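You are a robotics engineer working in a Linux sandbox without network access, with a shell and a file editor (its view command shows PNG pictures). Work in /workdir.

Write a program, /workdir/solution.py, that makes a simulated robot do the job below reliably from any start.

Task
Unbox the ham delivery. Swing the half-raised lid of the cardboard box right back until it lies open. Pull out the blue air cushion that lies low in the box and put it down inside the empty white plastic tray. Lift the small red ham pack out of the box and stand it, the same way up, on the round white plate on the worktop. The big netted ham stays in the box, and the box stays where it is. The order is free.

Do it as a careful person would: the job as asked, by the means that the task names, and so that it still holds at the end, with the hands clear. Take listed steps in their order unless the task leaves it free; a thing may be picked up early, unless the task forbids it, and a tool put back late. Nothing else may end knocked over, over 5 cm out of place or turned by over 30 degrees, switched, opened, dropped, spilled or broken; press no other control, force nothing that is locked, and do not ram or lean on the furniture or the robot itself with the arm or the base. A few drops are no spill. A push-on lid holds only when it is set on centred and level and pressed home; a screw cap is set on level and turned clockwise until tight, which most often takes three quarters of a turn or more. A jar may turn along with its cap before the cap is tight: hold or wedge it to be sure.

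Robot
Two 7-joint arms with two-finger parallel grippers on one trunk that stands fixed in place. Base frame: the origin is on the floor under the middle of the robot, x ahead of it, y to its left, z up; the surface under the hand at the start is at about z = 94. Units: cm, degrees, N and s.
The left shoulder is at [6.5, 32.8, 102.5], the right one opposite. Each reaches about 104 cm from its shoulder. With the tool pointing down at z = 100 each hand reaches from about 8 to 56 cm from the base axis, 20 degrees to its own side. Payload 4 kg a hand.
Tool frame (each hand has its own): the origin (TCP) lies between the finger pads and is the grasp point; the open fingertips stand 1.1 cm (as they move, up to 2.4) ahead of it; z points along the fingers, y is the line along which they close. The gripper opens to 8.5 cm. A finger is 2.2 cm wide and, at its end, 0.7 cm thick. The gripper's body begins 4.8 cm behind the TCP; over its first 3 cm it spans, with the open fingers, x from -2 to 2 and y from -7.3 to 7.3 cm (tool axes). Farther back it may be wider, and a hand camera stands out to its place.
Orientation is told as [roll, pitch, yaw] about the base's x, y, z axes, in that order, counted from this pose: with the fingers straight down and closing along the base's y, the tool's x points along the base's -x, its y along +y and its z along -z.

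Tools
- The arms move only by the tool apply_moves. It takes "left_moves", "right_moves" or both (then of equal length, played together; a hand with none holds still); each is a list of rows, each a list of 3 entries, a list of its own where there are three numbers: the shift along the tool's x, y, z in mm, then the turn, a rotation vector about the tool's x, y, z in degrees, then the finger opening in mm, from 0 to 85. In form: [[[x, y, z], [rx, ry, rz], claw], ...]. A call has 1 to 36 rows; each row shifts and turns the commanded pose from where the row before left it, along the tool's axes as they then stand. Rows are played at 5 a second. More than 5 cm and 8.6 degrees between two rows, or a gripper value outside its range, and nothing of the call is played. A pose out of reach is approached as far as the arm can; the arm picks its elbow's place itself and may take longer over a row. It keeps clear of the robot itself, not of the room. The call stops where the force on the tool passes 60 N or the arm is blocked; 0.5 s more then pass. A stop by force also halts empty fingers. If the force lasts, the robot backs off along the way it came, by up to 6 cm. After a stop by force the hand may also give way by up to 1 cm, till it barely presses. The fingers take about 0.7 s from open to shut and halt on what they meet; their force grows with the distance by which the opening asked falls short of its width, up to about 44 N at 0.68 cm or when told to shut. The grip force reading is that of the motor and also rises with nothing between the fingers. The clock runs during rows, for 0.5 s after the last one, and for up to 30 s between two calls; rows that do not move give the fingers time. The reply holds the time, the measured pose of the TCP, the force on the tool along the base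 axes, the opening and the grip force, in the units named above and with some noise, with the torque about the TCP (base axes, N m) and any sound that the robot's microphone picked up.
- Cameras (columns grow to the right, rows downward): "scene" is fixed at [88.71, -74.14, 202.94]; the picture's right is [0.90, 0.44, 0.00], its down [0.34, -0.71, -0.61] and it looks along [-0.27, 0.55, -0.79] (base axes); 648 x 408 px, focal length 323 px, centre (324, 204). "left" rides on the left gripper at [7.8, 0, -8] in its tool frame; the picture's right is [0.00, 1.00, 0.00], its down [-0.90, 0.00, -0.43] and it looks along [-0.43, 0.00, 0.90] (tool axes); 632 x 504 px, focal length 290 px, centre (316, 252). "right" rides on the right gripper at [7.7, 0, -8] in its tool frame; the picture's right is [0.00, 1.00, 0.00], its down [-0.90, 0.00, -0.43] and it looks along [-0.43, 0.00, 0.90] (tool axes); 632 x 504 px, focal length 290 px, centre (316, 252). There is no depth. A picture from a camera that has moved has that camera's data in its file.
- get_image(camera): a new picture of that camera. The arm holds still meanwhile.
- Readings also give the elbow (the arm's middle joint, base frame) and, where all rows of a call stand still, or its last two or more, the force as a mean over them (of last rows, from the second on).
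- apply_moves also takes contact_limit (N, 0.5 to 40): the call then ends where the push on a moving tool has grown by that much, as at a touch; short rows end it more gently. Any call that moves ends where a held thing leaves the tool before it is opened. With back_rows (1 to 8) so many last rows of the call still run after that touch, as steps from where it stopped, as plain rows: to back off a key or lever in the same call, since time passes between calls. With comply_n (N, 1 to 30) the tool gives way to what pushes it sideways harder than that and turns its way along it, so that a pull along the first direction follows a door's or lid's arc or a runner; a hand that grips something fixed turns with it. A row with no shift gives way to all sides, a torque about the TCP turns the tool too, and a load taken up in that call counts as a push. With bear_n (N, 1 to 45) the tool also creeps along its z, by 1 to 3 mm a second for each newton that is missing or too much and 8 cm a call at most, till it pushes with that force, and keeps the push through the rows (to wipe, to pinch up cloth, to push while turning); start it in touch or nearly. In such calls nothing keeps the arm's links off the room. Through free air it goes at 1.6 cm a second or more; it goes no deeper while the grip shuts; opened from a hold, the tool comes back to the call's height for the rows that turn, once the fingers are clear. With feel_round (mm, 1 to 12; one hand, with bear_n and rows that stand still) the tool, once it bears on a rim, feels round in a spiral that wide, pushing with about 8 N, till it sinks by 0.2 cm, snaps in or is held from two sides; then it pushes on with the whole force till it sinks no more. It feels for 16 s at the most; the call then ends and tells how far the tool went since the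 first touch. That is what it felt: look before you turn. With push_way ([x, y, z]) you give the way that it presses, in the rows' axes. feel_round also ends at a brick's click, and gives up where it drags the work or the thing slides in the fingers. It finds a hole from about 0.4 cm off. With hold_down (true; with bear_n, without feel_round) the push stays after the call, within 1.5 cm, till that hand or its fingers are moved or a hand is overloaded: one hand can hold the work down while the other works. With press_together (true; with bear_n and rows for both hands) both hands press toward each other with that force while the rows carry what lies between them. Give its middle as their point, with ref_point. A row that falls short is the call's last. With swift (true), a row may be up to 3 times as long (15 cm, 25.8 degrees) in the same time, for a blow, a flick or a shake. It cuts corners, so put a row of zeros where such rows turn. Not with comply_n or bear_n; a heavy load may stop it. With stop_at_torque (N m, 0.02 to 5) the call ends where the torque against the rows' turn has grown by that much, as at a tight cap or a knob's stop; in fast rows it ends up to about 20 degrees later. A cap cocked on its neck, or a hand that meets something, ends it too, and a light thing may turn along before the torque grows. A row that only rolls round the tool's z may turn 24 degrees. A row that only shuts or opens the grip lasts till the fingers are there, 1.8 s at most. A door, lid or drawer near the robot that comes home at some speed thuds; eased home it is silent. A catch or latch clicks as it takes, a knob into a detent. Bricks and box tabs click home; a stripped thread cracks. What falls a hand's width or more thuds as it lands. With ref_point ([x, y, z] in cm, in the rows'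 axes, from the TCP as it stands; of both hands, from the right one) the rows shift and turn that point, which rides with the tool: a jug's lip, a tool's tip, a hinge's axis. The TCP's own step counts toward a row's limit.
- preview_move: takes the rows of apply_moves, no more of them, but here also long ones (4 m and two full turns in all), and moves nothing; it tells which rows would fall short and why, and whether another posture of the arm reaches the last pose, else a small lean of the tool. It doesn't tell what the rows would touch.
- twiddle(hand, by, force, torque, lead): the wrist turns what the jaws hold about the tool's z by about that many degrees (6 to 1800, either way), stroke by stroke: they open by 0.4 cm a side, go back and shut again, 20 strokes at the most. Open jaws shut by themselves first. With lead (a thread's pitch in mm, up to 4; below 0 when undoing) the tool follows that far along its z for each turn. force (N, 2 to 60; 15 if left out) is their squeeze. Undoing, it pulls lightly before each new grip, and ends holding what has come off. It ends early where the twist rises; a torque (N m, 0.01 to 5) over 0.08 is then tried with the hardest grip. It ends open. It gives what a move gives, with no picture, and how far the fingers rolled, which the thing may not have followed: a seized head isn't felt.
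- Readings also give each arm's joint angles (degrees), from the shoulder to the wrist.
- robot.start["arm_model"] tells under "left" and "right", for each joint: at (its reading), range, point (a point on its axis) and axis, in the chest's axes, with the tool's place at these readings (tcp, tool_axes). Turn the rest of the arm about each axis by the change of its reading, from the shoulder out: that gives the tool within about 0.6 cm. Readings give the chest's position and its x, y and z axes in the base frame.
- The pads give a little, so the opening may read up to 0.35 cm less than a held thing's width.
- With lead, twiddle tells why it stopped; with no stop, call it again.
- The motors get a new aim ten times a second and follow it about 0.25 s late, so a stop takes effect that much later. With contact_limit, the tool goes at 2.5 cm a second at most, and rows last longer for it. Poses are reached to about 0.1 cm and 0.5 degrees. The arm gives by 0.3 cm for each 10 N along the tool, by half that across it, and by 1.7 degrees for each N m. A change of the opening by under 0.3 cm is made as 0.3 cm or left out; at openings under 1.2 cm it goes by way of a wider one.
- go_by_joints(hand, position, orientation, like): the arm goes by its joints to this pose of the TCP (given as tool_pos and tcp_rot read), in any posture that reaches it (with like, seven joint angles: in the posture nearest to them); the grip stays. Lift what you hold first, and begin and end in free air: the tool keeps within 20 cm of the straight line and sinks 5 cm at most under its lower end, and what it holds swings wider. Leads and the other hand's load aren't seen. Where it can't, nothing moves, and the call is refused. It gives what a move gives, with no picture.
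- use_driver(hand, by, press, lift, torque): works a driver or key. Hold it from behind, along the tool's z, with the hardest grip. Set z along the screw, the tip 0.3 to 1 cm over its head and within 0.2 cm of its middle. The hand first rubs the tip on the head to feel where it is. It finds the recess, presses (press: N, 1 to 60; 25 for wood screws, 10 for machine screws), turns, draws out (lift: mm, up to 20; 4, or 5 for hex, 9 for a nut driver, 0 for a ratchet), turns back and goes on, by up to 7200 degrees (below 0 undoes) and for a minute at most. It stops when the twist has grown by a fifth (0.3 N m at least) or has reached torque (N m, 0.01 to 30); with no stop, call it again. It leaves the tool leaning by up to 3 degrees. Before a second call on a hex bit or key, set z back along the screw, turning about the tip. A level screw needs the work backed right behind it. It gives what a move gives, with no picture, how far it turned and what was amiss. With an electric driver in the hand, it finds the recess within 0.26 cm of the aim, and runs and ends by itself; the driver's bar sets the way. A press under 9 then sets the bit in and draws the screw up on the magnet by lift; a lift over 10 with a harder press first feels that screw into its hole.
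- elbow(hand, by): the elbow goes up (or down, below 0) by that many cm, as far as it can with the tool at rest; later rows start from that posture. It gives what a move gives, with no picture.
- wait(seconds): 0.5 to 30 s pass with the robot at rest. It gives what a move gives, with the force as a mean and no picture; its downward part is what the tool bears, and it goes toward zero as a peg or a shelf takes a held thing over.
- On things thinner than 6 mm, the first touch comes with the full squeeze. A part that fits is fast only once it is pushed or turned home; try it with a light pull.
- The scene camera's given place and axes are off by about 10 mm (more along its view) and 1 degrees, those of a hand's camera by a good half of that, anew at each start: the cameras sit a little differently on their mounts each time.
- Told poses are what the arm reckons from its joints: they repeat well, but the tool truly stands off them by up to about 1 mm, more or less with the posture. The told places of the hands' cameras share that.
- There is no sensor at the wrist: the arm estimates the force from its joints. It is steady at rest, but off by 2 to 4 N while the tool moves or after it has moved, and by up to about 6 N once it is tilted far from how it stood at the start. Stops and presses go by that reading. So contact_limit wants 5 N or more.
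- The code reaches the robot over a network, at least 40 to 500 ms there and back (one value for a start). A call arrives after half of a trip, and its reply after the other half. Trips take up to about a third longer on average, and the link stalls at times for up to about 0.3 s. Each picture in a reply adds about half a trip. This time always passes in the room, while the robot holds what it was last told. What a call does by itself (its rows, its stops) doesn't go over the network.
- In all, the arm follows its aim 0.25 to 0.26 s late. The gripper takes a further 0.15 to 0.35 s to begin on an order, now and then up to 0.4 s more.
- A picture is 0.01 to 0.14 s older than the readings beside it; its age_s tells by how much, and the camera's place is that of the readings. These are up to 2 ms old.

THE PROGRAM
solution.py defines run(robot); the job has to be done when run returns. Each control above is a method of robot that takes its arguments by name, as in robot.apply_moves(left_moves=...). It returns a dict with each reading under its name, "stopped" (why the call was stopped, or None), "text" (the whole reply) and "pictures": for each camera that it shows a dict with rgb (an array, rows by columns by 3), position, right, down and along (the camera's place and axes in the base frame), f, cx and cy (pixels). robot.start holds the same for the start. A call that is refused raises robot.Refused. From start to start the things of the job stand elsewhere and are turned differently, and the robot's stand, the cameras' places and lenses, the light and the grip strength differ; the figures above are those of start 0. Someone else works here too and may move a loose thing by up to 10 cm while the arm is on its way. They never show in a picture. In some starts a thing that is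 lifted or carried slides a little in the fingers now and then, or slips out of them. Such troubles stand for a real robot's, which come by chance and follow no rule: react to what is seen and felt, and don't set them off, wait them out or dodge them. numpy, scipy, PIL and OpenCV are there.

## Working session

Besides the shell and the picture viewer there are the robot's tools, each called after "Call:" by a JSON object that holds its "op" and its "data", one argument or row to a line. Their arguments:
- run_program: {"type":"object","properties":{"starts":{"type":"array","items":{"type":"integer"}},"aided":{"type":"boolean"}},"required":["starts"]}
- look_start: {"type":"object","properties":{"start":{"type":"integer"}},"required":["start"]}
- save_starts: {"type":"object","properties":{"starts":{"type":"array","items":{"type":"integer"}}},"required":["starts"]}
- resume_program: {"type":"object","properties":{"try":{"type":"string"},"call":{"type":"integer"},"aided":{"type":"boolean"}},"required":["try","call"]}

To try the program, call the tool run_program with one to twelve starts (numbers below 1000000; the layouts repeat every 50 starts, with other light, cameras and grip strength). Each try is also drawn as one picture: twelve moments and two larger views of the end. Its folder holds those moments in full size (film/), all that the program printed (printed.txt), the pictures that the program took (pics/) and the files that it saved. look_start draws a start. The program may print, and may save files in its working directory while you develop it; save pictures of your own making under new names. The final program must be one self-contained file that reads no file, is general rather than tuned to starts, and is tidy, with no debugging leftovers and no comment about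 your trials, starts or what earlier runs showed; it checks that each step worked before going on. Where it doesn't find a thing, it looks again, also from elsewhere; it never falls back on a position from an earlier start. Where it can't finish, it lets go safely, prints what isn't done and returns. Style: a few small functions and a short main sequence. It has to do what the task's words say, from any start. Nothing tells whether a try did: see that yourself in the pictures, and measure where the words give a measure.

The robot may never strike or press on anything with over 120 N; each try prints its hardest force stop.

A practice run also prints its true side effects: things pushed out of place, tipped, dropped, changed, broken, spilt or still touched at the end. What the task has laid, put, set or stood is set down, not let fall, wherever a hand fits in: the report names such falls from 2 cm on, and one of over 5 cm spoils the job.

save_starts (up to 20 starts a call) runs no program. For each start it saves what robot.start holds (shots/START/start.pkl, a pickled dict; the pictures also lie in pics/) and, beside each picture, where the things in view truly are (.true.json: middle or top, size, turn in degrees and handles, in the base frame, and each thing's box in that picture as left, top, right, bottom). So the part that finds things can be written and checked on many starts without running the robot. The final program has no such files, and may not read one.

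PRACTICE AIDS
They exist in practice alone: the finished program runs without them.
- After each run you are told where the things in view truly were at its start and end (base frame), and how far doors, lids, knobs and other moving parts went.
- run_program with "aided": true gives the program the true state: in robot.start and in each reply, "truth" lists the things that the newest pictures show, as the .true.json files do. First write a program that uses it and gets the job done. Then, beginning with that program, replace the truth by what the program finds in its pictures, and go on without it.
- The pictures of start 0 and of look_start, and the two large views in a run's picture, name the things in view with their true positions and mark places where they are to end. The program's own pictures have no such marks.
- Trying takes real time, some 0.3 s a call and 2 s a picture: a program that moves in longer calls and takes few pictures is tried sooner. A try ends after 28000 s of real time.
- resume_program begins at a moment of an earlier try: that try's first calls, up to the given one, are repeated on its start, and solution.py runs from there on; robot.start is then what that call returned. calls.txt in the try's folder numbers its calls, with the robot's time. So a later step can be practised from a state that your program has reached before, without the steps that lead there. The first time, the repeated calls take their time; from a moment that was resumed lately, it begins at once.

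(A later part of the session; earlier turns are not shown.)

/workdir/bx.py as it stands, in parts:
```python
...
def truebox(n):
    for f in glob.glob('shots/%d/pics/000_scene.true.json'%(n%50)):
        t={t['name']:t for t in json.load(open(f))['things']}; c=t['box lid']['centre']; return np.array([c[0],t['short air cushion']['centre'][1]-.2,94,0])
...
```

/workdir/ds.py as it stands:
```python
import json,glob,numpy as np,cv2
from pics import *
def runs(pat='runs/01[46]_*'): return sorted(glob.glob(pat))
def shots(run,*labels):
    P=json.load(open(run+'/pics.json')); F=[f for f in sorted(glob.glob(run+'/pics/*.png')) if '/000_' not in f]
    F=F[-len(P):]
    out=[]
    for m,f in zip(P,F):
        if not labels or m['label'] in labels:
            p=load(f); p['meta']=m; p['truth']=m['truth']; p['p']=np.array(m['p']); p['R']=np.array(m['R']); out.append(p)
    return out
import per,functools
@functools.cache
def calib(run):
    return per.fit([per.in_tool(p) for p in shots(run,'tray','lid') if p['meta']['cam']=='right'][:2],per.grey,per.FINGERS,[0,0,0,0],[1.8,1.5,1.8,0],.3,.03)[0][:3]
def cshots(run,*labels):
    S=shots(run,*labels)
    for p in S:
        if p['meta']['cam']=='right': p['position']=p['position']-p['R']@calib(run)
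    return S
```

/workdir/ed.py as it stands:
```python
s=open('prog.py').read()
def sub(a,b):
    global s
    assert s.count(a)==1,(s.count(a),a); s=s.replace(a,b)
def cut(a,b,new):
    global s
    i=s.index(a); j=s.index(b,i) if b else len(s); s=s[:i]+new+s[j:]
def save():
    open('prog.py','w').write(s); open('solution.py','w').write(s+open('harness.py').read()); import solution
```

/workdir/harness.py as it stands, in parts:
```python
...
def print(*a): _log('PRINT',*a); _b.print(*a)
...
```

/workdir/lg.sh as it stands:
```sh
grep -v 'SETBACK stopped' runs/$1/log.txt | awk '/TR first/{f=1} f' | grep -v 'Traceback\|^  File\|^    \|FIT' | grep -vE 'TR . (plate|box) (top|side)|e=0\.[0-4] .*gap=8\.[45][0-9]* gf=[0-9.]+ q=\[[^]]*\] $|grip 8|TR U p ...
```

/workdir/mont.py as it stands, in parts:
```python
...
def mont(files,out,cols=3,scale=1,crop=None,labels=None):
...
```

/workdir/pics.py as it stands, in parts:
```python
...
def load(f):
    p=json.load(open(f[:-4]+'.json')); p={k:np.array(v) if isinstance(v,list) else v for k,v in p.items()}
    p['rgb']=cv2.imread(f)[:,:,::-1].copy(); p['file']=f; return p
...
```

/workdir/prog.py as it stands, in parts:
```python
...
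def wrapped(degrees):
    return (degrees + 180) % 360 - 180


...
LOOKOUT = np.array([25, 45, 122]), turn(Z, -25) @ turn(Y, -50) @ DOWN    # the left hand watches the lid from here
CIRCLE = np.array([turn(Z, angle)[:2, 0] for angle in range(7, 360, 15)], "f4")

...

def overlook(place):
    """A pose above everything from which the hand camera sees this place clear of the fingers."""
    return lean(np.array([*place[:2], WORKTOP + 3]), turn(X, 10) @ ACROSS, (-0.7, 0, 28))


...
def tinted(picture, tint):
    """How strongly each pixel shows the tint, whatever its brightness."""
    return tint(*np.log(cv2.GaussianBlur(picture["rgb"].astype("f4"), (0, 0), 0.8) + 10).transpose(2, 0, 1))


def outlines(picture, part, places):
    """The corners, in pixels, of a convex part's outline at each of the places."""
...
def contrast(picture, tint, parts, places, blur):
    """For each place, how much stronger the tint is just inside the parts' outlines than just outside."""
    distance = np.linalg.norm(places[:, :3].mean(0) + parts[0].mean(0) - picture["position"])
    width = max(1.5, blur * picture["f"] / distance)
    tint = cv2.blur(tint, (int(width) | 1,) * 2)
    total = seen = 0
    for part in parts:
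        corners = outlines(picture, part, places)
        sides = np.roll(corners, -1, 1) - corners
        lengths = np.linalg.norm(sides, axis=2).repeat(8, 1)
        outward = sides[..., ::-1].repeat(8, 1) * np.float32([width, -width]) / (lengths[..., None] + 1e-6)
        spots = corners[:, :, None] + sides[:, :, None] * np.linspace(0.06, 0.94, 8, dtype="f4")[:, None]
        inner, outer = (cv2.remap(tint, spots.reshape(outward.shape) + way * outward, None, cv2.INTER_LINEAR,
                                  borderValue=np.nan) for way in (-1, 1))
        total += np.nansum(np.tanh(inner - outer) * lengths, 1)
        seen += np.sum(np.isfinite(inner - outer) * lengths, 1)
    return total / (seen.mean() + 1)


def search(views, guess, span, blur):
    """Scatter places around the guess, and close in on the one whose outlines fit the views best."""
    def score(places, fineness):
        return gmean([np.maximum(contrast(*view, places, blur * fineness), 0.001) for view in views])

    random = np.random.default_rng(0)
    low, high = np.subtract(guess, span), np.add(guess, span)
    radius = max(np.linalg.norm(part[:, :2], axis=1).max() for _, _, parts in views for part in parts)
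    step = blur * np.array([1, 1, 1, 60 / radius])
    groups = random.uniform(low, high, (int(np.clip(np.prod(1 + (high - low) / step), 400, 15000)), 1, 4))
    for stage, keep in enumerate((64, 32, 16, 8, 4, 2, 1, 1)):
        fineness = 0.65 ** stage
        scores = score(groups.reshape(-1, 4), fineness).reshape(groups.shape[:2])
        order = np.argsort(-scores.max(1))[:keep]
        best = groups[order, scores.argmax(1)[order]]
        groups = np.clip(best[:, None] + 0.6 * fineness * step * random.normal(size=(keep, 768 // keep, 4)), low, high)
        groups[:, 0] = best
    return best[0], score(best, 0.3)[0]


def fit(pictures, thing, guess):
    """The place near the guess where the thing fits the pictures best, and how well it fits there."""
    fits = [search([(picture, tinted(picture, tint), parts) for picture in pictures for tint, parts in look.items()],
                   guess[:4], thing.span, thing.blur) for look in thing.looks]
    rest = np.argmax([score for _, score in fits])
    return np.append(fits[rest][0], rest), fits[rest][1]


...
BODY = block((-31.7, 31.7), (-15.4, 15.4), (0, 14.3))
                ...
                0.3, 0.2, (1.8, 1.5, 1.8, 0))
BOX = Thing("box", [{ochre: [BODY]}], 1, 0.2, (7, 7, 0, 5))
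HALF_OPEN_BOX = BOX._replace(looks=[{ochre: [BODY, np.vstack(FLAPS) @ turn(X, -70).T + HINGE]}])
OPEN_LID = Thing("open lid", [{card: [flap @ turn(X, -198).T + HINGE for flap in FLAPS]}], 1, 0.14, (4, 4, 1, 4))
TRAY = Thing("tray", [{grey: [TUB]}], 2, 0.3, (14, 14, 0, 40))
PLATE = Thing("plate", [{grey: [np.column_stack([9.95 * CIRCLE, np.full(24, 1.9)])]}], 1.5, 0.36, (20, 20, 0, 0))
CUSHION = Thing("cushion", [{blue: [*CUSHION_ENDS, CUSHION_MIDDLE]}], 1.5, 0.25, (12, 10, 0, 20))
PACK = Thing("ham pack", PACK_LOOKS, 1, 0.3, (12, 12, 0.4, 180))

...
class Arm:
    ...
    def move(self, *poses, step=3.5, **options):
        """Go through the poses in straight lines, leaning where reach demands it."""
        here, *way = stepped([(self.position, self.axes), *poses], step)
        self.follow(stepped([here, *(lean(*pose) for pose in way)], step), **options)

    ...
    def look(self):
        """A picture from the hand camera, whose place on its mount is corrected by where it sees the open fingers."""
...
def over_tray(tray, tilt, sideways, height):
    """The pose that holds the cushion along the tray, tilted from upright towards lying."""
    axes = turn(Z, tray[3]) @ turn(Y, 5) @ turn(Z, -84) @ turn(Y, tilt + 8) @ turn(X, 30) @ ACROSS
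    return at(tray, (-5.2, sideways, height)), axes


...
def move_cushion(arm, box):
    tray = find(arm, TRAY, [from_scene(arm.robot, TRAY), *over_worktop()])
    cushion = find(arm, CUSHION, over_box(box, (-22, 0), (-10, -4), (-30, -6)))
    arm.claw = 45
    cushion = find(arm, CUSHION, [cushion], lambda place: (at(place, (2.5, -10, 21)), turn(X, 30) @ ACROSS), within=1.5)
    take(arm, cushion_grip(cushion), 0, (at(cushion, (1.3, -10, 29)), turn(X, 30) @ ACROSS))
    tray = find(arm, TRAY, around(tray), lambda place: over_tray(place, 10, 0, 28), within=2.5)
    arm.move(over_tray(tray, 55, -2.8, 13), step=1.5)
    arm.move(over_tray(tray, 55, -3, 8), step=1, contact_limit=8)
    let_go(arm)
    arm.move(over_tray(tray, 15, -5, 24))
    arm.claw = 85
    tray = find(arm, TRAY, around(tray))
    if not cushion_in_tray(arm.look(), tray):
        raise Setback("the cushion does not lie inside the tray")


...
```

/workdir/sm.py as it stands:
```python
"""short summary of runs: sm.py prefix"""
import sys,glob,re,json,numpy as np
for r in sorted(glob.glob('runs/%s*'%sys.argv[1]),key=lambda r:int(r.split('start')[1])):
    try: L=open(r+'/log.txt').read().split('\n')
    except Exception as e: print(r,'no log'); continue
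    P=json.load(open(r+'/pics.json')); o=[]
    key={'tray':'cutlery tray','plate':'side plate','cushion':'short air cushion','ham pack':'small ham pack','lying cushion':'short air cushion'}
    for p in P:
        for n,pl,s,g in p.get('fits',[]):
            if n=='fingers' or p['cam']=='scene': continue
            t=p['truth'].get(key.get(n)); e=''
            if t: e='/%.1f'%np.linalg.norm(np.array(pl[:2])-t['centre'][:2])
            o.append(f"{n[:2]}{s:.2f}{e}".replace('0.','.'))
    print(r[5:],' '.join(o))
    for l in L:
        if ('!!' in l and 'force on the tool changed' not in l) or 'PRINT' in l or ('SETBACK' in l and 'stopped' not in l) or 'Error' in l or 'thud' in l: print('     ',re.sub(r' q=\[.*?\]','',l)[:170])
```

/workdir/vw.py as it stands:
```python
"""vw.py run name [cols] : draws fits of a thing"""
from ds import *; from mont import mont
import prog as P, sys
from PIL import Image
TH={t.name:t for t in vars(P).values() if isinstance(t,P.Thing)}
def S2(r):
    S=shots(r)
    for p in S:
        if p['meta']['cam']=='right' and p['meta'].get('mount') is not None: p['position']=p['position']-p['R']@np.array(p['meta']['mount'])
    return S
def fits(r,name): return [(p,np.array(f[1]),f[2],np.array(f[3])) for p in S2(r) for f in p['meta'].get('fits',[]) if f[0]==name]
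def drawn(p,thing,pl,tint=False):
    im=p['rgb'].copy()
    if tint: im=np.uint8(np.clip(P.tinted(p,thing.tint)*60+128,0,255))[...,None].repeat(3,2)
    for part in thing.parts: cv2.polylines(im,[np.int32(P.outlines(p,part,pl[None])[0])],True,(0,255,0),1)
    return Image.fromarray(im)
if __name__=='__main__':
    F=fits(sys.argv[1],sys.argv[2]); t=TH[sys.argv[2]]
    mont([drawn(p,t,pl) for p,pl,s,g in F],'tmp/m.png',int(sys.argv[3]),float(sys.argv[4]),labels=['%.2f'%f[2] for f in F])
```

```bash
cd /workdir; python sm.py 035; head -48 runs/035_start162/log.txt | sed -E 's/ gf=[0-9.]+//; s/, /,/g; s/ q=\[[^]]*\]//; s/\.0([],])/\1/g' | cut -c1-170
```

```text
035_start108 bo.47 op.37 tr.90 cu.60 cu.66 tr.53 tr.90 pl.68 pl.61 ha.63 ha.65 pl.63 pl.62 ha.56
035_start109 bo.38 op.34 tr.89 cu.61 cu.69 tr.50 tr.91 pl.65 ha.60 ha.60 pl.61 pl.65 ha.55
035_start110 bo.49 op.38 tr.93 cu.66 cu.66 tr.45 tr.93 pl.62 ha.65 ha.67 pl.62 pl.60 ha.55
035_start112 bo.37 op.36 tr.79 cu.64 cu.70 tr.39 tr.82 pl.65 pl.59 ha.58 ha.57 pl.67 pl.61 ha.53
035_start113 bo.41 op.27 tr.96 cu.66 cu.66 tr.49 tr.93 pl.57 ha.56 ha.58 pl.68 pl.58 ha.53
035_start155 bo.38 op.35 tr.94 cu.64 cu.66 tr.55 tr.94 pl.67 pl.64 ha.61 ha.60 pl.66 pl.63 ha.54
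035_start162 bo.45 op.36 tr.83 cu.62 cu.65 tr.53 tr.46 tr.43 tr.30 tr.77 tr.83 tr.82 cu.06 cu.06 cu.04 tr.81 cu.08 cu.06 cu.04 tr.82 cu.09 cu.05 cu.04 tr.80 cu.05 cu.05 cu.04 pl.65 pl.57 ha.56 ha.54 pl.67 pl.53 ha.48
         SETBACK the cushion does not lie inside the tray
         SETBACK the cushion was not found
         SETBACK the cushion was not found
         SETBACK the cushion was not found
         SETBACK the cushion was not found
      PRINT Not done: laying the cushion in the tray (the cushion was not found).
035_start163 bo.42 op.36 tr.77 cu.65 cu.67 tr.53 tr.86 pl.60 ha.57 ha.59 pl.71 pl.61 ha.51
035_start164 bo.37 bo.27 op.25 tr.94 cu.49 cu.69 tr.47 tr.94 pl.93 pl.70 ha.54 ha.61 ha.61 pl.70 pl.66 ha.53
035_start165 bo.41 op.35 tr.91 cu.62 cu.68 tr.48 tr.91 pl.53 pl.60 ha.57 ha.64 pl.60 pl.56 ha.54
035_start166 bo.52 op.35 tr.88 cu.64 cu.68 tr.44 tr.86 pl.64 ha.59 ha.56 pl.62 pl.62 ha.56
035_start167 bo.53 op.35 tr.83 cu.66 cu.67 tr.43 tr.89 pl.77 pl.69 ha.53 ha.58 pl.70 pl.70 ha.47
t=10.3 home right
   FIT #0 box [81.22,-1.22,94,0.6,0] s=0.37 guess=[65,-20,94,0] 0.6s 
t=13.3 r p=[41.6,-24.2,125.9] e=0.1 r=[-0,50,-115] F=[0.4,1.9,-2.2] gap=8.52 
   FIT #1 box [81.53,-3.44,94,0.25,0] s=0.45 guess=[81.2,-1.2,94,0.6,0] 0.1s 
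t=17.2 r p=[53.6,-24,124] e=0.1 r=[-73,0,146] F=[1.9,3.2,-3.8] gap=0.0 
t=23.4 r p=[65.6,21.5,125.1] e=0.2 r=[-73,0,146] F=[1.1,1.5,-2.6] gap=0.0 
t=25.9 r p=[65.5,2.4,125] e=0.1 r=[-73,-0,146] F=[-0.7,3.2,-2.8] gap=0.0 
t=30.9 r p=[54.5,-13.8,124.3] e=0.1 r=[5,12,-89] F=[0,1.6,-1.9] gap=8.52 
   FIT #2 open lid [81.08,-3.69,93.61,-0.59,0] s=0.36 guess=[81.5,-3.4,94,0.2,0] 0.2s 
   FIT #3 tray [58.58,-35.09,94,-0.55,0] s=0.88 guess=[65,-20,94,0] 0.2s 
t=34.5 r p=[54.7,-39.1,124.6] e=0.1 r=[8,9,-88] F=[-0.7,1.4,-2] gap=8.52 
   FIT #4 tray [58.14,-37.13,94,-1.28,0] s=0.83 guess=[58.6,-35.1,94,-0.6,0] 0.2s 
t=38.8 r p=[56.6,-9.3,124.4] e=0.2 r=[6,13,-89] F=[-0.1,1.8,-2.6] gap=8.52 
   FIT #5 cushion [54.79,-3.6,94.4,-0.36,0] s=0.62 guess=[59.5,-3.5,94.4,0.2,0] 0.3s 
t=41.5 r p=[57.2,-13.6,115.5] e=0.1 r=[-0,30,-90] F=[-0.1,2,-2.1] gap=4.53 
   FIT #6 cushion [54.84,-3.56,94.4,0.26,0] s=0.65 guess=[54.8,-3.6,94.4,-0.4,0] 0.3s 
t=43.6 r p=[57.9,-15.7,110.4] e=0.2 r=[-9,30,-94] F=[0.3,0.6,-1.8] gap=4.53 
t=46.5 r p=[57.2,-12.7,105.5] e=0.0 r=[-9,30,-94] F=[0.7,1.7,-1] gap=4.53 
t=48.4 grip 0 gap=1.8 F=[0.6,1.6,-0.8]
t=51.4 r p=[56.2,-13.5,123.4] e=0.0 r=[-0,30,-90] F=[0,0.5,-2.9] gap=1.8 
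t=54.5 r p=[53,-37,122.1] e=0.1 r=[-20,24,175] F=[0.2,2.7,-2.4] gap=1.8 
   FIT #7 tray [64.86,-37.67,94,-1.19,0] s=0.53 guess=[58.1,-37.1,94,-1.3,0] 0.1s 
t=55.8 r p=[59.7,-37.5,122] e=0.1 r=[-20,23,175] F=[0.1,2.3,-2.9] gap=1.8 
   FIT #8 tray [70.83,-37.95,94,-1.72,0] s=0.46 guess=[64.9,-37.7,94,-1.2,0] 0.1s 
t=57.2 r p=[65.6,-37.8,122] e=0.1 r=[-20,23,174] F=[-1.1,2.2,-3.6] gap=1.8 
   FIT #9 tray [75.78,-37.9,94,-0.36,0] s=0.43 guess=[70.8,-38,94,-1.7,0] 0.2s 
t=58.4 r p=[70.6,-37.9,121.9] e=0.1 r=[-20,23,176] F=[-0.3,1.6,-2.9] gap=1.8 
   FIT #10 tray [74.67,-37.98,94,-0.35,0] s=0.30 guess=[75.8,-37.9,94,-0.4,0] 0.2s 
t=61.4 r p=[69.4,-40.8,107.1] e=0.2 r=[-64,8,159] F=[0.4,2.7,-2.6] gap=1.8 
t=63.9 r p=[69.5,-40.9,102] e=0.1 r=[-64,8,159] F=[0.5,2.4,-3.1] gap=1.8 
t=65.9 grip 43.0 gap=4.32 F=[0.4,2.4,-3.3]
t=67.8 r p=[67.1,-45.8,104.4] e=0.1 r=[-64,8,159] F=[0.9,2.3,-2.6] gap=4.32 
t=69.6 r p=[69.4,-43,118] e=0.1 r=[-26,22,173] F=[0.3,2.3,-3.8] gap=4.32 
t=73.1 r p=[66.1,-41.4,123.5] e=0.1 r=[18,8,-87] F=[0.8,2.5,-1.8] gap=8.52 
   FIT #11 tray [61.2,-37.21,94,-1.15,0] s=0.77 guess=[74.7,-38,94,-0.4,0] 0.1s 
t=75.4 r p=[56.9,-41,124.4] e=0.0 r=[9,9,-89] F=[0.8,1.9,-2.5] gap=8.52 
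   FIT #12 tray [57.98,-37.11,94,-1.27,0] s=0.83 guess=[61.2,-37.2,94,-1.1,0] 0.1s 
   SETBACK the cushion does not lie inside the tray
t=77.8 grip 85 gap=8.52 F=[0.5,1.3,-2.6]
t=80.7 r p=[56,-42.1,130.4] e=0.1 r=[17,8,-88] F=[-0.2,2.4,-2.3] gap=8.52 
t=82.0 grip 85 gap=8.52 F=[-0.2,2.5,-2.5]
t=84.7 home right
   FIT #14 tray [58.71,-35.13,94,-0.97,0] s=0.64 guess=[65,-20,94,0] 0.1s 
t=88.0 r p=[54.8,-39.2,124.5] e=0.1 r=[8,10,-89] F=[-0.5,2.7,-2.8] gap=8.52 
   FIT #15 tray [58.05,-37.15,94,-1.33,0] s=0.82 guess=[58.7,-35.1,94,-1,0] 0.1s 
t=91.2 r p=[56.4,-9.2,124.2] e=0.2 r=[6,13,-89] F=[-0.2,1.3,-1.8] gap=8.52 
   FIT #16 cushion [51.92,-7.37,94.4,-1.81,0] s=0.06 guess=[59.5,-3.5,94.4,0.2,0] 0.2s 
t=93.6 r p=[65,-14.2,123.4] e=0.1 r=[15,15,-87] F=[0.1,2.1,-2.2] gap=8.52 
```

```bash
cd /workdir; python - <<'E'
from vw import *
S=S2('runs/035_start162'); 
ims=[];lb=[]
for i,p in list(enumerate(S))[3:15]:
    im=p['rgb'].copy()
    for n,pl,s,g in p['meta'].get('fits',[]):
        if n=='fingers': continue
        for parts in TH[n].looks[int(pl[4])].values():
            for part in parts: cv2.polylines(im,[np.int32(P.outlines(p,part,np.array([pl[:4]]))[0])],True,(0,255,0),2)
    ims.append(Image.fromarray(im)); lb.append('%d %s %.2f'%(i,n,s))
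mont(ims,'tmp/m.png',4,.55,labels=lb)
E
```

```text
(no output)
```

View /workdir/tmp/m.png

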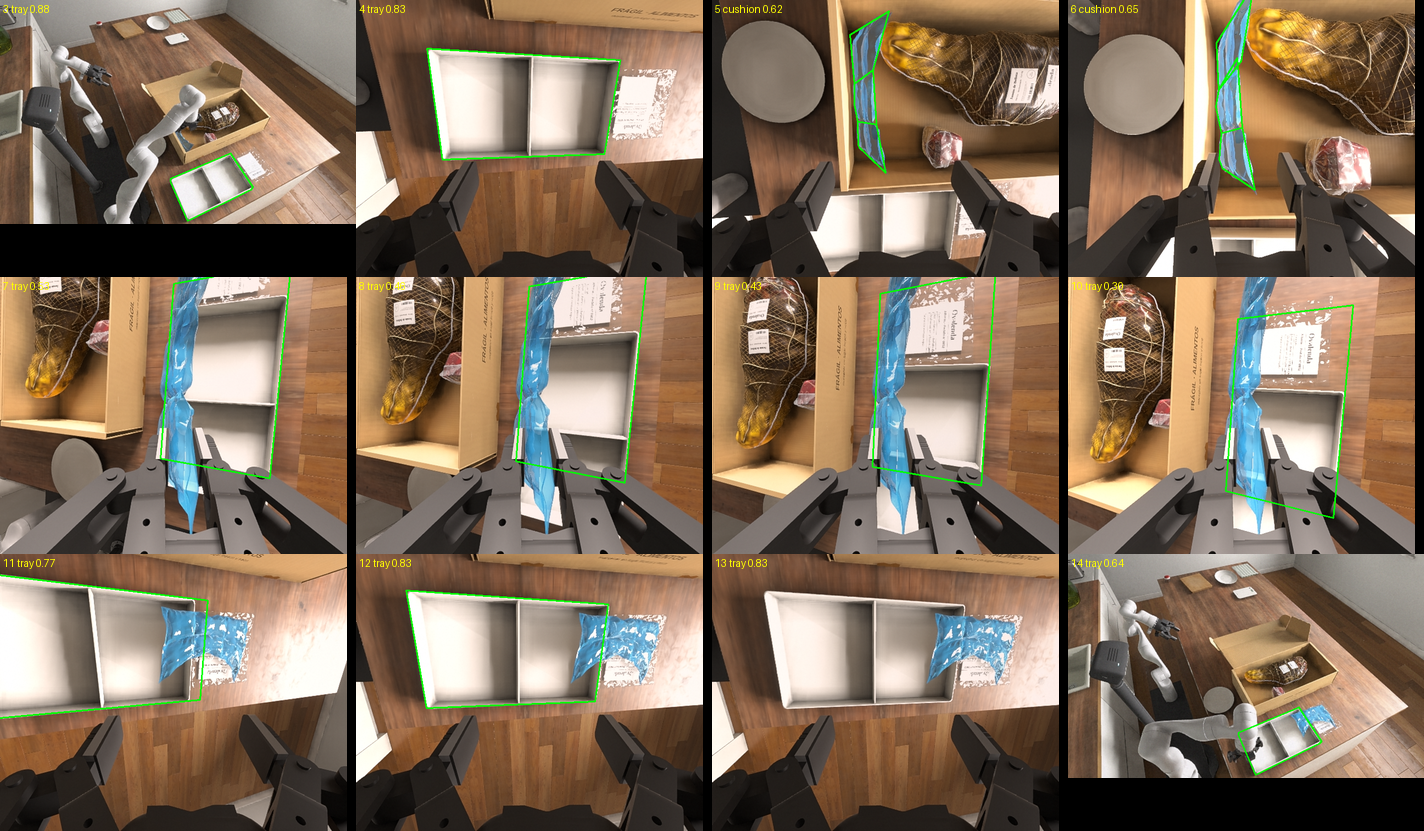

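```bash
cd /workdir; head -16 runs/035_start164/log.txt | sed -E 's/ gf=[0-9.]+//; s/, /,/g; s/ q=\[[^]]*\]//; s/\.0([],])/\1/g' | cut -c1-170; grep -H "FIT.* box" runs/035*/log.txt | cut -c10-110; grep "FIT.*plate" runs/035_start164/log.txt
cat > dr.py <<'E'
from vw import *
def draw(p,only=None):
    im=p['rgb'].copy(); n,s='',0
    for n,pl,s,g in p['meta'].get('fits',[]):
        if n=='fingers': continue
        t=P.BOX if n=='box' else TH[n]
        for parts in t.looks[int(pl[4])].values():
            for part in parts: cv2.polylines(im,[np.int32(P.outlines(p,part,np.array([pl[:4]]))[0])],True,(0,255,0),2)
    return Image.fromarray(im),'%s %.2f'%(n,s)
if __name__=='__main__':
    S=S2('runs/'+sys.argv[1]); I=eval(sys.argv[2]); D=[draw(S[i]) for i in I]
    mont([d[0] for d in D],'tmp/m.png',int(sys.argv[3]),float(sys.argv[4]),labels=['%d %s'%(i,d[1]) for i,d in zip(I,D)])
E
python dr.py 035_start164 "[0,1,2,3,6,11]" 3 .7
```

```text
t=16.6 home right
   FIT #0 box [78.51,-15.93,94,-1.85,0] s=0.40 guess=[65,-20,94,0] 0.5s 
t=19.8 r p=[37.8,-37.2,126] e=0.1 r=[0,50,-116] F=[-1.1,-1.3,-1.2] gap=8.53 
   FIT #1 box [72.43,-12.88,94,0.31,0] s=0.37 guess=[78.5,-15.9,94,-1.9,0] 0.1s 
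t=21.7 r p=[32.5,-35.6,126] e=0.1 r=[0,50,-115] F=[-0.3,-0.8,-1.6] gap=8.53 
   FIT #2 box [71.55,-14.37,94,-1.7,0] s=0.27 guess=[72.4,-12.9,94,0.3,0] 0.1s 
t=26.0 r p=[43,-34,123.9] e=0.1 r=[-73,-0,144] F=[-2.5,-1.5,-1.7] gap=0.0 
t=33.1 r p=[56.4,11.1,125] e=0.1 r=[-73,0,144] F=[-1.8,-1.8,-1.5] gap=0.0 
t=35.7 r p=[55.6,-7.8,124.9] e=0.1 r=[-73,0,144] F=[-1.8,-1.2,-2] gap=0.0 
t=40.3 r p=[46.4,-22.8,124.7] e=0.1 r=[-0,10,-90] F=[1.5,0.2,-0.8] gap=8.53 
   FIT #3 open lid [75.55,-11.48,94.39,-5.36,0] s=0.25 guess=[71.6,-14.4,94,-1.7,0] 0.2s 
   FIT #4 tray [50.54,-54.8,94,-3.84,0] s=0.78 guess=[65,-20,94,0] 0.2s 
t=44.8 r p=[46.2,-56.8,124.5] e=0.1 r=[9,5,-89] F=[-0.6,0.3,-1.4] gap=8.53 
   FIT #5 tray [52.69,-53.67,94,-2.55,0] s=0.94 guess=[50.5,-54.8,94,-3.8,0] 0.2s 
t=50.4 r p=[49.3,-18.2,124.8] e=0.2 r=[1,11,-90] F=[0.7,-1.7,-1] gap=8.53 
   FIT #6 cushion [54.63,-13.57,94.4,0.99,0] s=0.49 guess=[49.6,-13.7,94.4,-1.7,0] 0.3s 
start108/log.txt:   FIT #0 box [84.76, -18.71, 94.0, -0.18, 0.0] s=0.41 guess=[65.0, -20.0, 94.0, 0.0
start108/log.txt:   FIT #1 box [86.66, -18.61, 94.0, 0.12, 0.0] s=0.47 guess=[84.8, -18.7, 94.0, -0.2
start109/log.txt:   FIT #0 box [85.51, -9.7, 94.0, 0.27, 0.0] s=0.39 guess=[65.0, -20.0, 94.0, 0.0] 0
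start109/log.txt:   FIT #1 box [84.76, -11.51, 94.0, -0.59, 0.0] s=0.38 guess=[85.5, -9.7, 94.0, 0.3,
start110/log.txt:   FIT #0 box [83.65, -17.68, 94.0, -0.38, 0.0] s=0.43 guess=[65.0, -20.0, 94.0, 0.0
start110/log.txt:   FIT #1 box [81.7, -20.0, 94.0, -1.9, 0.0] s=0.49 guess=[83.7, -17.7, 94.0, -0.4, 
start112/log.txt:   FIT #0 box [82.87, -1.64, 94.0, -0.31, 0.0] s=0.42 guess=[65.0, -20.0, 94.0, 0.0]
start112/log.txt:   FIT #1 box [81.53, -3.31, 94.0, 0.41, 0.0] s=0.37 guess=[82.9, -1.6, 94.0, -0.3, 
start113/log.txt:   FIT #0 box [84.52, -4.34, 94.0, -0.99, 0.0] s=0.45 guess=[65.0, -20.0, 94.0, 0.0]
start113/log.txt:   FIT #1 box [81.13, -4.58, 94.0, -1.38, 0.0] s=0.41 guess=[84.5, -4.3, 94.0, -1.0,
start155/log.txt:   FIT #0 box [83.75, -14.73, 94.0, -0.42, 0.0] s=0.48 guess=[65.0, -20.0, 94.0, 0.0
start155/log.txt:   FIT #1 box [81.13, -14.92, 94.0, 0.4, 0.0] s=0.38 guess=[83.7, -14.7, 94.0, -0.4,
start162/log.txt:   FIT #0 box [81.22, -1.22, 94.0, 0.6, 0.0] s=0.37 guess=[65.0, -20.0, 94.0, 0.0] 0
start162/log.txt:   FIT #1 box [81.53, -3.44, 94.0, 0.25, 0.0] s=0.45 guess=[81.2, -1.2, 94.0, 0.6, 0
start163/log.txt:   FIT #0 box [80.3, -2.3, 94.0, 0.06, 0.0] s=0.42 guess=[65.0, -20.0, 94.0, 0.0] 0.
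start163/log.txt:   FIT #1 box [81.57, -4.51, 94.0, -1.95, 0.0] s=0.42 guess=[80.3, -2.3, 94.0, 0.1, 
start164/log.txt:   FIT #0 box [78.51, -15.93, 94.0, -1.85, 0.0] s=0.40 guess=[65.0, -20.0, 94.0, 0.0
start164/log.txt:   FIT #1 box [72.43, -12.88, 94.0, 0.31, 0.0] s=0.37 guess=[78.5, -15.9, 94.0, -1.9
start164/log.txt:   FIT #2 box [71.55, -14.37, 94.0, -1.7, 0.0] s=0.27 guess=[72.4, -12.9, 94.0, 0.3,
start165/log.txt:   FIT #0 box [81.54, -15.86, 94.0, 1.26, 0.0] s=0.44 guess=[65.0, -20.0, 94.0, 0.0]
start165/log.txt:   FIT #1 box [81.23, -13.88, 94.0, -0.52, 0.0] s=0.41 guess=[81.5, -15.9, 94.0, 1.3
start166/log.txt:   FIT #0 box [86.56, -13.83, 94.0, 0.48, 0.0] s=0.41 guess=[65.0, -20.0, 94.0, 0.0]
start166/log.txt:   FIT #1 box [86.69, -14.78, 94.0, -1.1, 0.0] s=0.52 guess=[86.6, -13.8, 94.0, 0.5,
start167/log.txt:   FIT #0 box [83.84, -9.56, 94.0, 1.29, 0.0] s=0.41 guess=[65.0, -20.0, 94.0, 0.0] 
start167/log.txt:   FIT #1 box [81.48, -8.23, 94.0, 0.06, 0.0] s=0.53 guess=[83.8, -9.6, 94.0, 1.3, 0
   FIT #11 plate [36.54, -21.5, 94.0, 0.0, 0.0] s=0.93 guess=[40.0, -10.0, 94.0, 0.0, 0.0] 0.1s 
   FIT #12 plate [36.84, -21.34, 94.0, 0.0, 0.0] s=0.70 guess=[36.5, -21.5, 94.0, 0.0, 0.0] 0.1s 
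   FIT #16 plate [36.78, -21.63, 94.0, 0.0, 0.0] s=0.70 guess=[36.8, -21.3, 94.0, 0.0, 0.0] 0.1s 
   FIT #17 plate [36.85, -21.56, 94.0, 0.0, 0.0] s=0.66 guess=[36.8, -21.3, 94.0, 0.0, 0.0] 0.1s 
```

View /workdir/tmp/m.png

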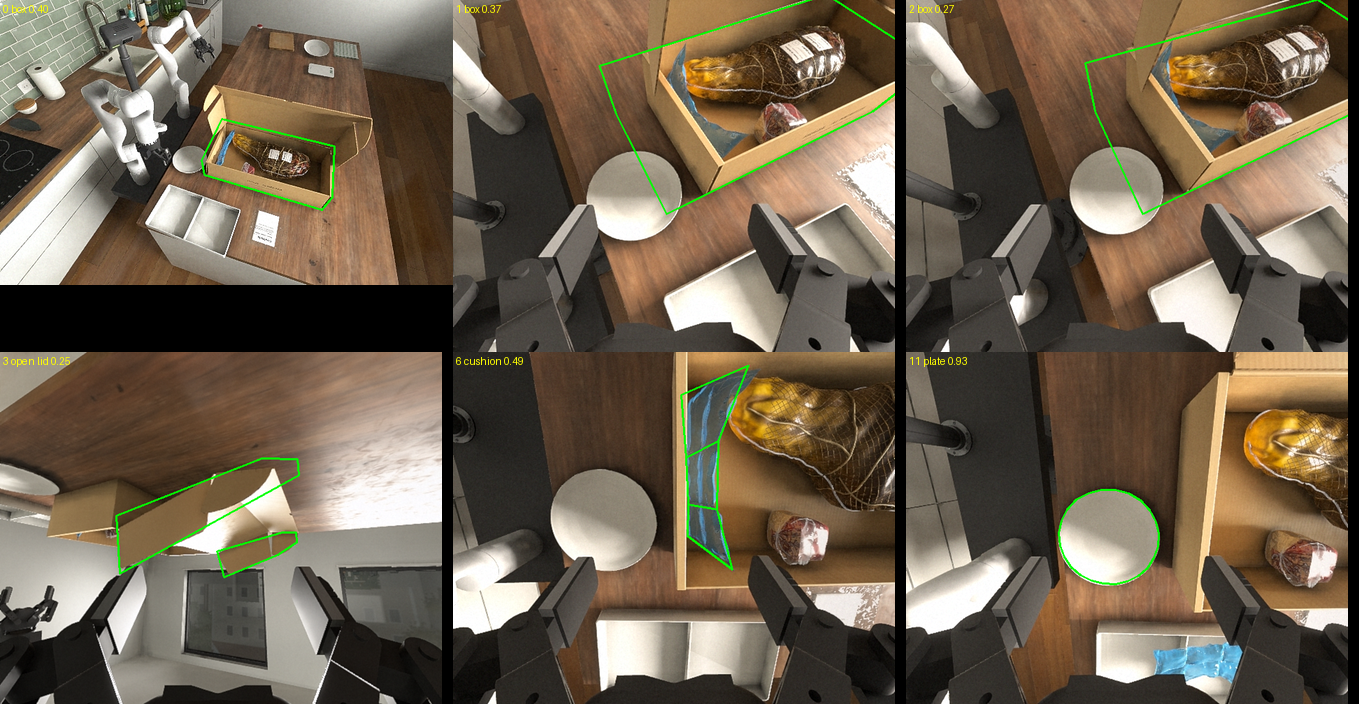

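```bash
cd /workdir; cat bx.py; python - <<'E'
from vw import *
S=S2('runs/035_start164'); ims=[]
for r,tr in(('035_start164',(81.8,-13.7)),('035_start109',(86.8,-8.7))):
  p=S2('runs/'+r)[1]; f=[f for f in p['meta']['fits'] if f[0]=='box'][0]
  for t in (P.ochre,P.card):
    T=P.tinted(p,t); print(r,t.__name__,[[round(float(P.contrast(p,T,[P.BODY],np.array([pl],float),b)[0]),2) for b in(1,.3,.05)] for pl in([*tr,94,0],f[1][:4])])
    im=np.uint8(np.clip(T*60+(128 if t is P.ochre else 30),0,255))[...,None].repeat(3,2); cv2.polylines(im,[np.int32(P.outlines(p,P.BODY,np.array([[*tr,94,0.]]))[0])],True,(0,255,0),1); ims.append(Image.fromarray(im))
  ims.append(Image.fromarray(p['rgb']))
mont(ims,'tmp/m.png',3,.75)
E
```

```text
from vw import *
import pickle,os
def truebox(n):
    for f in glob.glob('shots/%d/pics/000_scene.true.json'%(n%50)):
        t={t['name']:t for t in json.load(open(f))['things']}; c=t['box lid']['centre']; return np.array([c[0],t['short air cushion']['centre'][1]-.2,94,0])
def data():
    if os.path.exists('tmp/bx.pkl'): return pickle.load(open('tmp/bx.pkl','rb'))
    D=[]
    for r in sorted(glob.glob('runs/01[89]_*')+glob.glob('runs/02[0145]_*')):
        try: F=fits(r,'box')
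        except Exception as e: continue
        if len(F)>1: D.append((r,F,truebox(int(r.split('start')[1]))))
    pickle.dump(D,open('tmp/bx.pkl','wb')); return D
if __name__=='__main__':
    D=data(); ims=[];lab=[]
    for r,F,T in D:
        e=F[-1][1]-T
        if np.abs(e[:2]).max()>1.6:
            print(r,e.round(1),(F[0][1]-T).round(1))
            p=F[1][0]; im=np.array(drawn(p,P.BOX,T,True)); cv2.polylines(im,[np.int32(P.outlines(p,P.BOX.parts[0],F[1][1][None])[0])],True,(255,0,0),1)
            ims.append(Image.fromarray(im)); lab.append(r[5:])
    mont(ims[:9],'tmp/m.png',3,.75,labels=lab)
035_start164 ochre [[0.62, 0.21, 0.21], [0.41, 0.37, 0.36]]
035_start164 card [[0.44, 0.12, 0.12], [0.31, 0.29, 0.28]]
035_start109 ochre [[0.3, 0.07, 0.07], [0.26, 0.38, 0.38]]
035_start109 card [[0.22, 0.04, 0.04], [0.17, 0.31, 0.3]]
```

View /workdir/tmp/m.png

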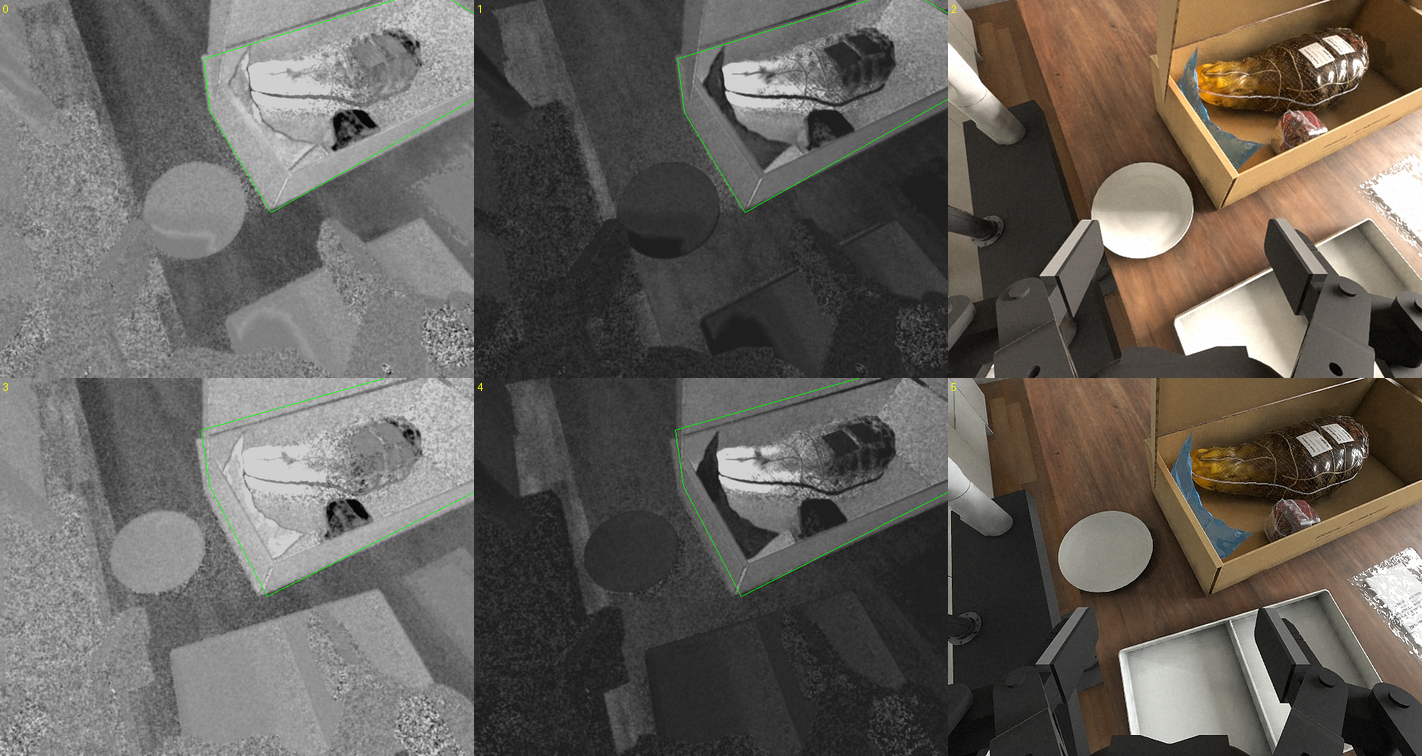

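```bash
cd /workdir; python - <<'E'
from ed import *
sub("width = max(1.5, blur","width = max(FINEST, blur")
sub("CIRCLE = np","FINEST = 1.5\nCIRCLE = np")
save()
E
cat > bx2.py <<'E'
from bx import *
from multiprocessing import Pool
def D2():
    if os.path.exists('tmp/bx2.pkl'): return pickle.load(open('tmp/bx2.pkl','rb'))
    D=[]
    for r in sorted(glob.glob('runs/01[89]_*')+glob.glob('runs/02[0145]_*')+glob.glob('runs/03[0235]_*')):
        try: F=fits(r,'box')
        except Exception as e: continue
        if len(F)>1: D.append((r,[({k:f[0][k] for k in('rgb','position','right','down','along','f','cx','cy')},f[3]) for f in F[:2]],truebox(int(r.split('start')[1]))))
    pickle.dump(D,open('tmp/bx2.pkl','wb')); return D
D=D2()
def one(a):
    i,w,blur=a; cv2.setNumThreads(1); P.FINEST=w; r,F,T=D[i]
    s,ss=P.fit([F[0][0]],P.HALF_OPEN_BOX._replace(blur=3,span=(35,45,0,30)),(65,-20,94,0)) if blur==1 else (np.append(T,0),0)
    pl,sc=P.fit([F[1][0]],P.BOX._replace(blur=blur),F[1][1])
    return [*(pl[:4]-T)[[0,1,3]],sc,*(s[:4]-T)[[0,1,3]]]
if __name__=='__main__':
  print(len(D))
  with Pool(2) as pool:
    for w,blur in((1.5,1),(3,1),(4,1),(4,2),(6,1),(6,2),(8,2)):
        E=np.array(pool.map(one,[(i,w,blur) for i in range(len(D))]))
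        print(w,blur,'mean',E[:,:3].mean(0).round(1),'p90',np.percentile(abs(E[:,:3]),90,0).round(1),'max',abs(E[:,:3]).max(0).round(1),'s',np.percentile(E[:,3],[0,50]).round(2),'scene',np.percentile(abs(E[:,4:]),90,0).round(1),abs(E[:,4:]).max(0).round(1),flush=True)
E
export OMP_NUM_THREADS=1 OPENBLAS_NUM_THREADS=1; python bx2.py
```

```text
68
1.5 1 mean [-0.5 -0.3 -0.5] p90 [1.1 1.1 1.9] max [9.4 2.8 2.2] s [0.32 0.44] scene [2.5 2.2 1.9] [3.6 3.4 3.3]
3 1 mean [-0.3 -0.3 -0.8] p90 [1.  1.1 2. ] max [1.6 2.  2.5] s [0.43 0.56] scene [2.4 2.4 1.7] [3.2 3.5 3.1]
4 1 mean [-0.3 -0.4 -0.9] p90 [0.9 1.1 1.8] max [1.7 2.2 2.4] s [0.45 0.6 ] scene [2.4 2.4 1.4] [3.4 3.8 2.3]
4 2 mean [-0.3 -0.4 -0.9] p90 [0.9 1.1 1.8] max [1.7 2.2 2.4] s [0.45 0.61] scene [0. 0. 0.] [0. 0. 0.]
6 1 mean [-0.3 -0.7 -1. ] p90 [0.9 1.2 1.7] max [1.8 1.8 2. ] s [0.46 0.64] scene [2.3 2.5 1.9] [3.4 4.  3.3]
6 2 mean [-0.3 -0.7 -1. ] p90 [1.  1.2 1.7] max [1.8 1.8 2.2] s [0.46 0.63] scene [0. 0. 0.] [0. 0. 0.]
8 2 mean [-0.1 -0.9 -1.1] p90 [1.1 1.6 1.8] max [2.2 1.9 2.3] s [0.51 0.63] scene [0. 0. 0.] [0. 0. 0.]
```

```bash
cd /workdir; cat > cmpw.py <<'E'
from vw import *
from multiprocessing import Pool
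def one(r):
    cv2.setNumThreads(1); P.FINEST=4; out=[]
    S=shots(r); V=[{**p,**{w:p['R'].T@p[w] for w in('right','down','along')},'position':p['R'].T@(p['position']-p['p'])} for p in S if p['meta']['cam']=='right' and p['meta']['gap']>8.4][:5]
    m,s=P.fit(V,P.FINGERS,np.zeros(4)); out.append(('fingers',m[:4]-[*S[-1]['meta']['mount'],0],s))
    for p in S2(r):
        for n,pl,s,g in p['meta'].get('fits',[]):
            if n in('fingers','box') or p['meta']['cam']=='scene' or s<.2: continue
            t=TH[n]
            if n=='ham pack': t=t._replace(looks=t.looks[:1])
            q,s=P.fit([p],t,np.array(g)); d=q[:4]-pl[:4]; d[3]=P.wrapped(d[3]); out.append((n+(' held' if p['meta']['gap']<4 else ''),d,s))
    return out
if __name__=='__main__':
    with Pool(2) as pool: O=sum(pool.map(one,[r for r in sorted(glob.glob('runs/035_*')) if r[-3:] not in('162',)],1),[])
    for n in sorted({o[0] for o in O}):
        D=np.array([o[1] for o in O if o[0]==n]); print(n,len(D),'mean',D.mean(0).round(2),'max',abs(D).max(0).round(2),'s',np.percentile([o[2] for o in O if o[0]==n],[0,50]).round(2))
E
export OMP_NUM_THREADS=1 OPENBLAS_NUM_THREADS=1; python cmpw.py
```

```text
cushion 22 mean [ 0.   -0.    0.   -0.02] max [0.11 0.41 0.   1.49] s [0.52 0.66]
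fingers 11 mean [0.06 0.03 0.02 0.  ] max [0.19 0.14 0.17 0.  ] s [0.43 0.47]
ham pack 34 mean [-0.04  0.03  0.05 -0.28] max [0.27 0.13 0.49 3.27] s [0.52 0.61]
open lid 11 mean [ 0.83 -0.62  0.17  0.04] max [2.25 1.6  0.92 1.19] s [0.31 0.48]
plate 39 mean [-0.1   0.08  0.    0.  ] max [0.46 0.42 0.   0.  ] s [0.6  0.76]
tray 22 mean [ 0.04 -0.02  0.   -0.02] max [0.49 0.12 0.   0.36] s [0.8  0.92]
tray held 11 mean [ 0.07 -0.01  0.    0.15] max [0.3  0.23 0.   0.93] s [0.4  0.52]
```

```bash
cd /workdir; python - <<'E'
from ed import *
sub("FINEST = 1.5\n","")
sub("width = max(FINEST, blur * picture[\"f\"] / distance)","width = max(4, blur * picture[\"f\"] / distance)")
cut('def search(views','def fit(','''def search(views, guess, span, blur):
    """Scatter places around the guess, and close in on the one whose outlines fit all of the views best."""
    random = np.random.default_rng(0)
    low, high = np.subtract(guess, span), np.add(guess, span)
    radius = max(np.linalg.norm(part[:, :2], axis=1).max() for _, _, parts in views for part in parts)
    step = blur * np.array([1, 1, 1, 60 / radius])
    groups = random.uniform(low, high, (int(np.clip(np.prod(1 + (high - low) / step), 400, 15000)), 1, 4))
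    for stage, keep in enumerate((64, 32, 16, 8, 4, 2, 1, 1)):
        fineness = 0.65 ** stage
        scores = gmean([np.maximum(contrast(*view, groups.reshape(-1, 4), blur * fineness), 0.001) for view in views])
        scores = scores.reshape(groups.shape[:2])
        order = np.argsort(-scores.max(1))[:keep]
        best = groups[order, scores.argmax(1)[order]]
        groups = np.clip(best[:, None] + 0.6 * fineness * step * random.normal(size=(keep, 768 // keep, 4)), low, high)
        groups[:, 0] = best
    return best[0], scores.max()


''')
sub("def overlook(place):","def overlook(place, distance=28):")
sub("(-0.7, 0, 28))","(-0.7, 0, distance))")
sub('''lambda place: over_tray(place, 10, 0, 28), within=2.5)
''','''lambda place: overlook(place, 36))
    arm.move(over_tray(tray, 10, 0, 28), step=2.5)
''')
sub("[BODY]}], 1, 0.2","[BODY]}], 1, 0.3")
save()
E
export OMP_NUM_THREADS=1 OPENBLAS_NUM_THREADS=1; python evl.py; python neg.py
```

```text
0 188 own [0.39 0.49 0.58] others med [0.58 0.33 0.32 0.32 0.31] wrong [188   0   0   0   0] margin [0.04 0.09 0.16 0.23] flip 0 err mean [-0.  -0.   0.3] p90 [0.4 0.5 2.7] max [ 1.   1.  84.4]
1 37 own [0.38 0.47 0.56] others med [0.47 0.56 0.34 0.36 0.32] wrong [ 0 37  0  0  0] margin [0.01 0.05 0.07 0.13] flip 0 err mean [-0.1 -0.   0.1] p90 [0.4 0.2 2. ] max [0.4 0.4 5.8]
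2 38 own [0.42 0.53 0.66] others med [0.3  0.26 0.66 0.38 0.33] wrong [ 0  0 38  0  0] margin [0.15 0.2  0.23 0.28] flip 0 err mean [ 0.   0.1 -0.1] p90 [0.4 0.3 1.3] max [0.4 0.4 2.5]
3 56 own [0.42 0.49 0.66] others med [0.45 0.39 0.38 0.66 0.34] wrong [ 0  0  0 56  0] margin [0.09 0.11 0.17 0.21] flip 0 err mean [-0.  -0.   0.3] p90 [0.4 0.4 2.9] max [0.6 0.6 8.3]
4 31 own [0.42 0.47 0.6 ] others med [0.38 0.3  0.35 0.34 0.6 ] wrong [ 0  0  0  0 31] margin [0.06 0.11 0.17 0.18] flip 0 err mean [-0.1 -0.   0.2] p90 [0.3 0.3 4.2] max [1.1 0.5 9. ]
box 12 old/new [[0.38, 0.38, 0.43], [0.42, 0.45, 0.55]] neg 0 
open lid 11 old/new [[0.26, 0.26, 0.29], [0.09, 0.1, 0.34]] neg 0 
tray 33 old/new [[0.37, 0.39, 0.63], [0.4, 0.43, 0.88]] neg 85 [0.3  0.45 0.56]
plate 27 old/new [[0.42, 0.44, 0.47], [0.6, 0.61, 0.68]] neg 84 [0.3  0.35 0.61]
cushion 22 old/new [[0.43, 0.43, 0.48], [0.63, 0.65, 0.67]] neg 47 [0.1  0.16 0.33]
ham pack 33 old/new [[0.37, 0.37, 0.41], [0.54, 0.55, 0.59]] neg 33 [0.25 0.29 0.32]
```

```bash
cd /workdir; python - <<'E'
from evl import *
R=pickle.load(open('tmp/evl.pkl','rb'))
for i,(l,r) in enumerate(zip(L,R)):
    k=int(l[1][4]); s=np.array([x[1] for x in r]); m=s[k]-np.delete(s,k).max(); e=P.wrapped(r[k][0][3]-l[1][3])
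    if m<.065 or abs(e)>6 or s[k]<.43: print(i,k,l[2],l[3],s.round(2),round(l[1][3]),round(e))
E
```

```text
3 0 upbox side1 023_start6 [0.48 0.34 0.32 0.27 0.3 ] 0 84
14 4 side0 024_start100 [0.33 0.36 0.33 0.35 0.42] -61 -9
31 1 side2 024_start102 [0.48 0.53 0.4  0.43 0.28] -19 0
59 1 laid 031_start155 [0.5  0.54 0.29 0.29 0.29] -1 1
73 0 U plate side 032_start200 [0.41 0.31 0.31 0.31 0.37] 5 0
76 1 L plate top 032_start200 [0.42 0.48 0.31 0.32 0.27] 0 0
77 1 L plate side 032_start200 [0.37 0.38 0.26 0.35 0.37] 0 -6
103 0 U plate hover 032_start200 [0.41 0.32 0.25 0.29 0.31] -82 -1
121 1 L plate 032_start201 [0.46 0.52 0.38 0.3  0.29] 0 0
129 1 L plate 032_start201 [0.48 0.54 0.39 0.31 0.3 ] 6 0
163 0 U plate hover 033_start202 [0.42 0.28 0.31 0.3  0.31] -177 2
177 0 U plate side 033_start203 [0.39 0.29 0.23 0.27 0.35] 2 0
178 0 U plate hover 033_start203 [0.4  0.25 0.24 0.24 0.34] 2 -3
183 2 L plate hover 033_start203 [0.27 0.25 0.42 0.26 0.27] -1 1
213 3 L plate hover 033_start204 [0.32 0.27 0.25 0.42 0.33] -2 3
218 3 L plate 033_start204 [0.37 0.37 0.33 0.56 0.33] 5 8
223 0 U plate hover 033_start204 [0.4  0.29 0.29 0.29 0.32] -85 0
239 0 U plate hover 033_start204 [0.4  0.35 0.3  0.31 0.29] 86 1
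299 0 run 025_start110 [0.63 0.44 0.34 0.42 0.31] -29 9
```

```bash
cd /workdir; python - <<'E'
from ed import *
sub('PACK_LOOKS, 1, 0.3,','PACK_LOOKS, 1, 0.34,')
sub('1.9)])]}], 1.5, 0.36','1.9)])]}], 1.5, 0.42')
save()
E
cat > p6.py <<'E'
_ol=open_lid
def open_lid(arm,watcher,box):
    fit([watcher.look()],OPEN_LID,box); _ol(arm,watcher,box)
E
cat prog.py harness.py p6.py > solution.py
```

```text
(no output)
```

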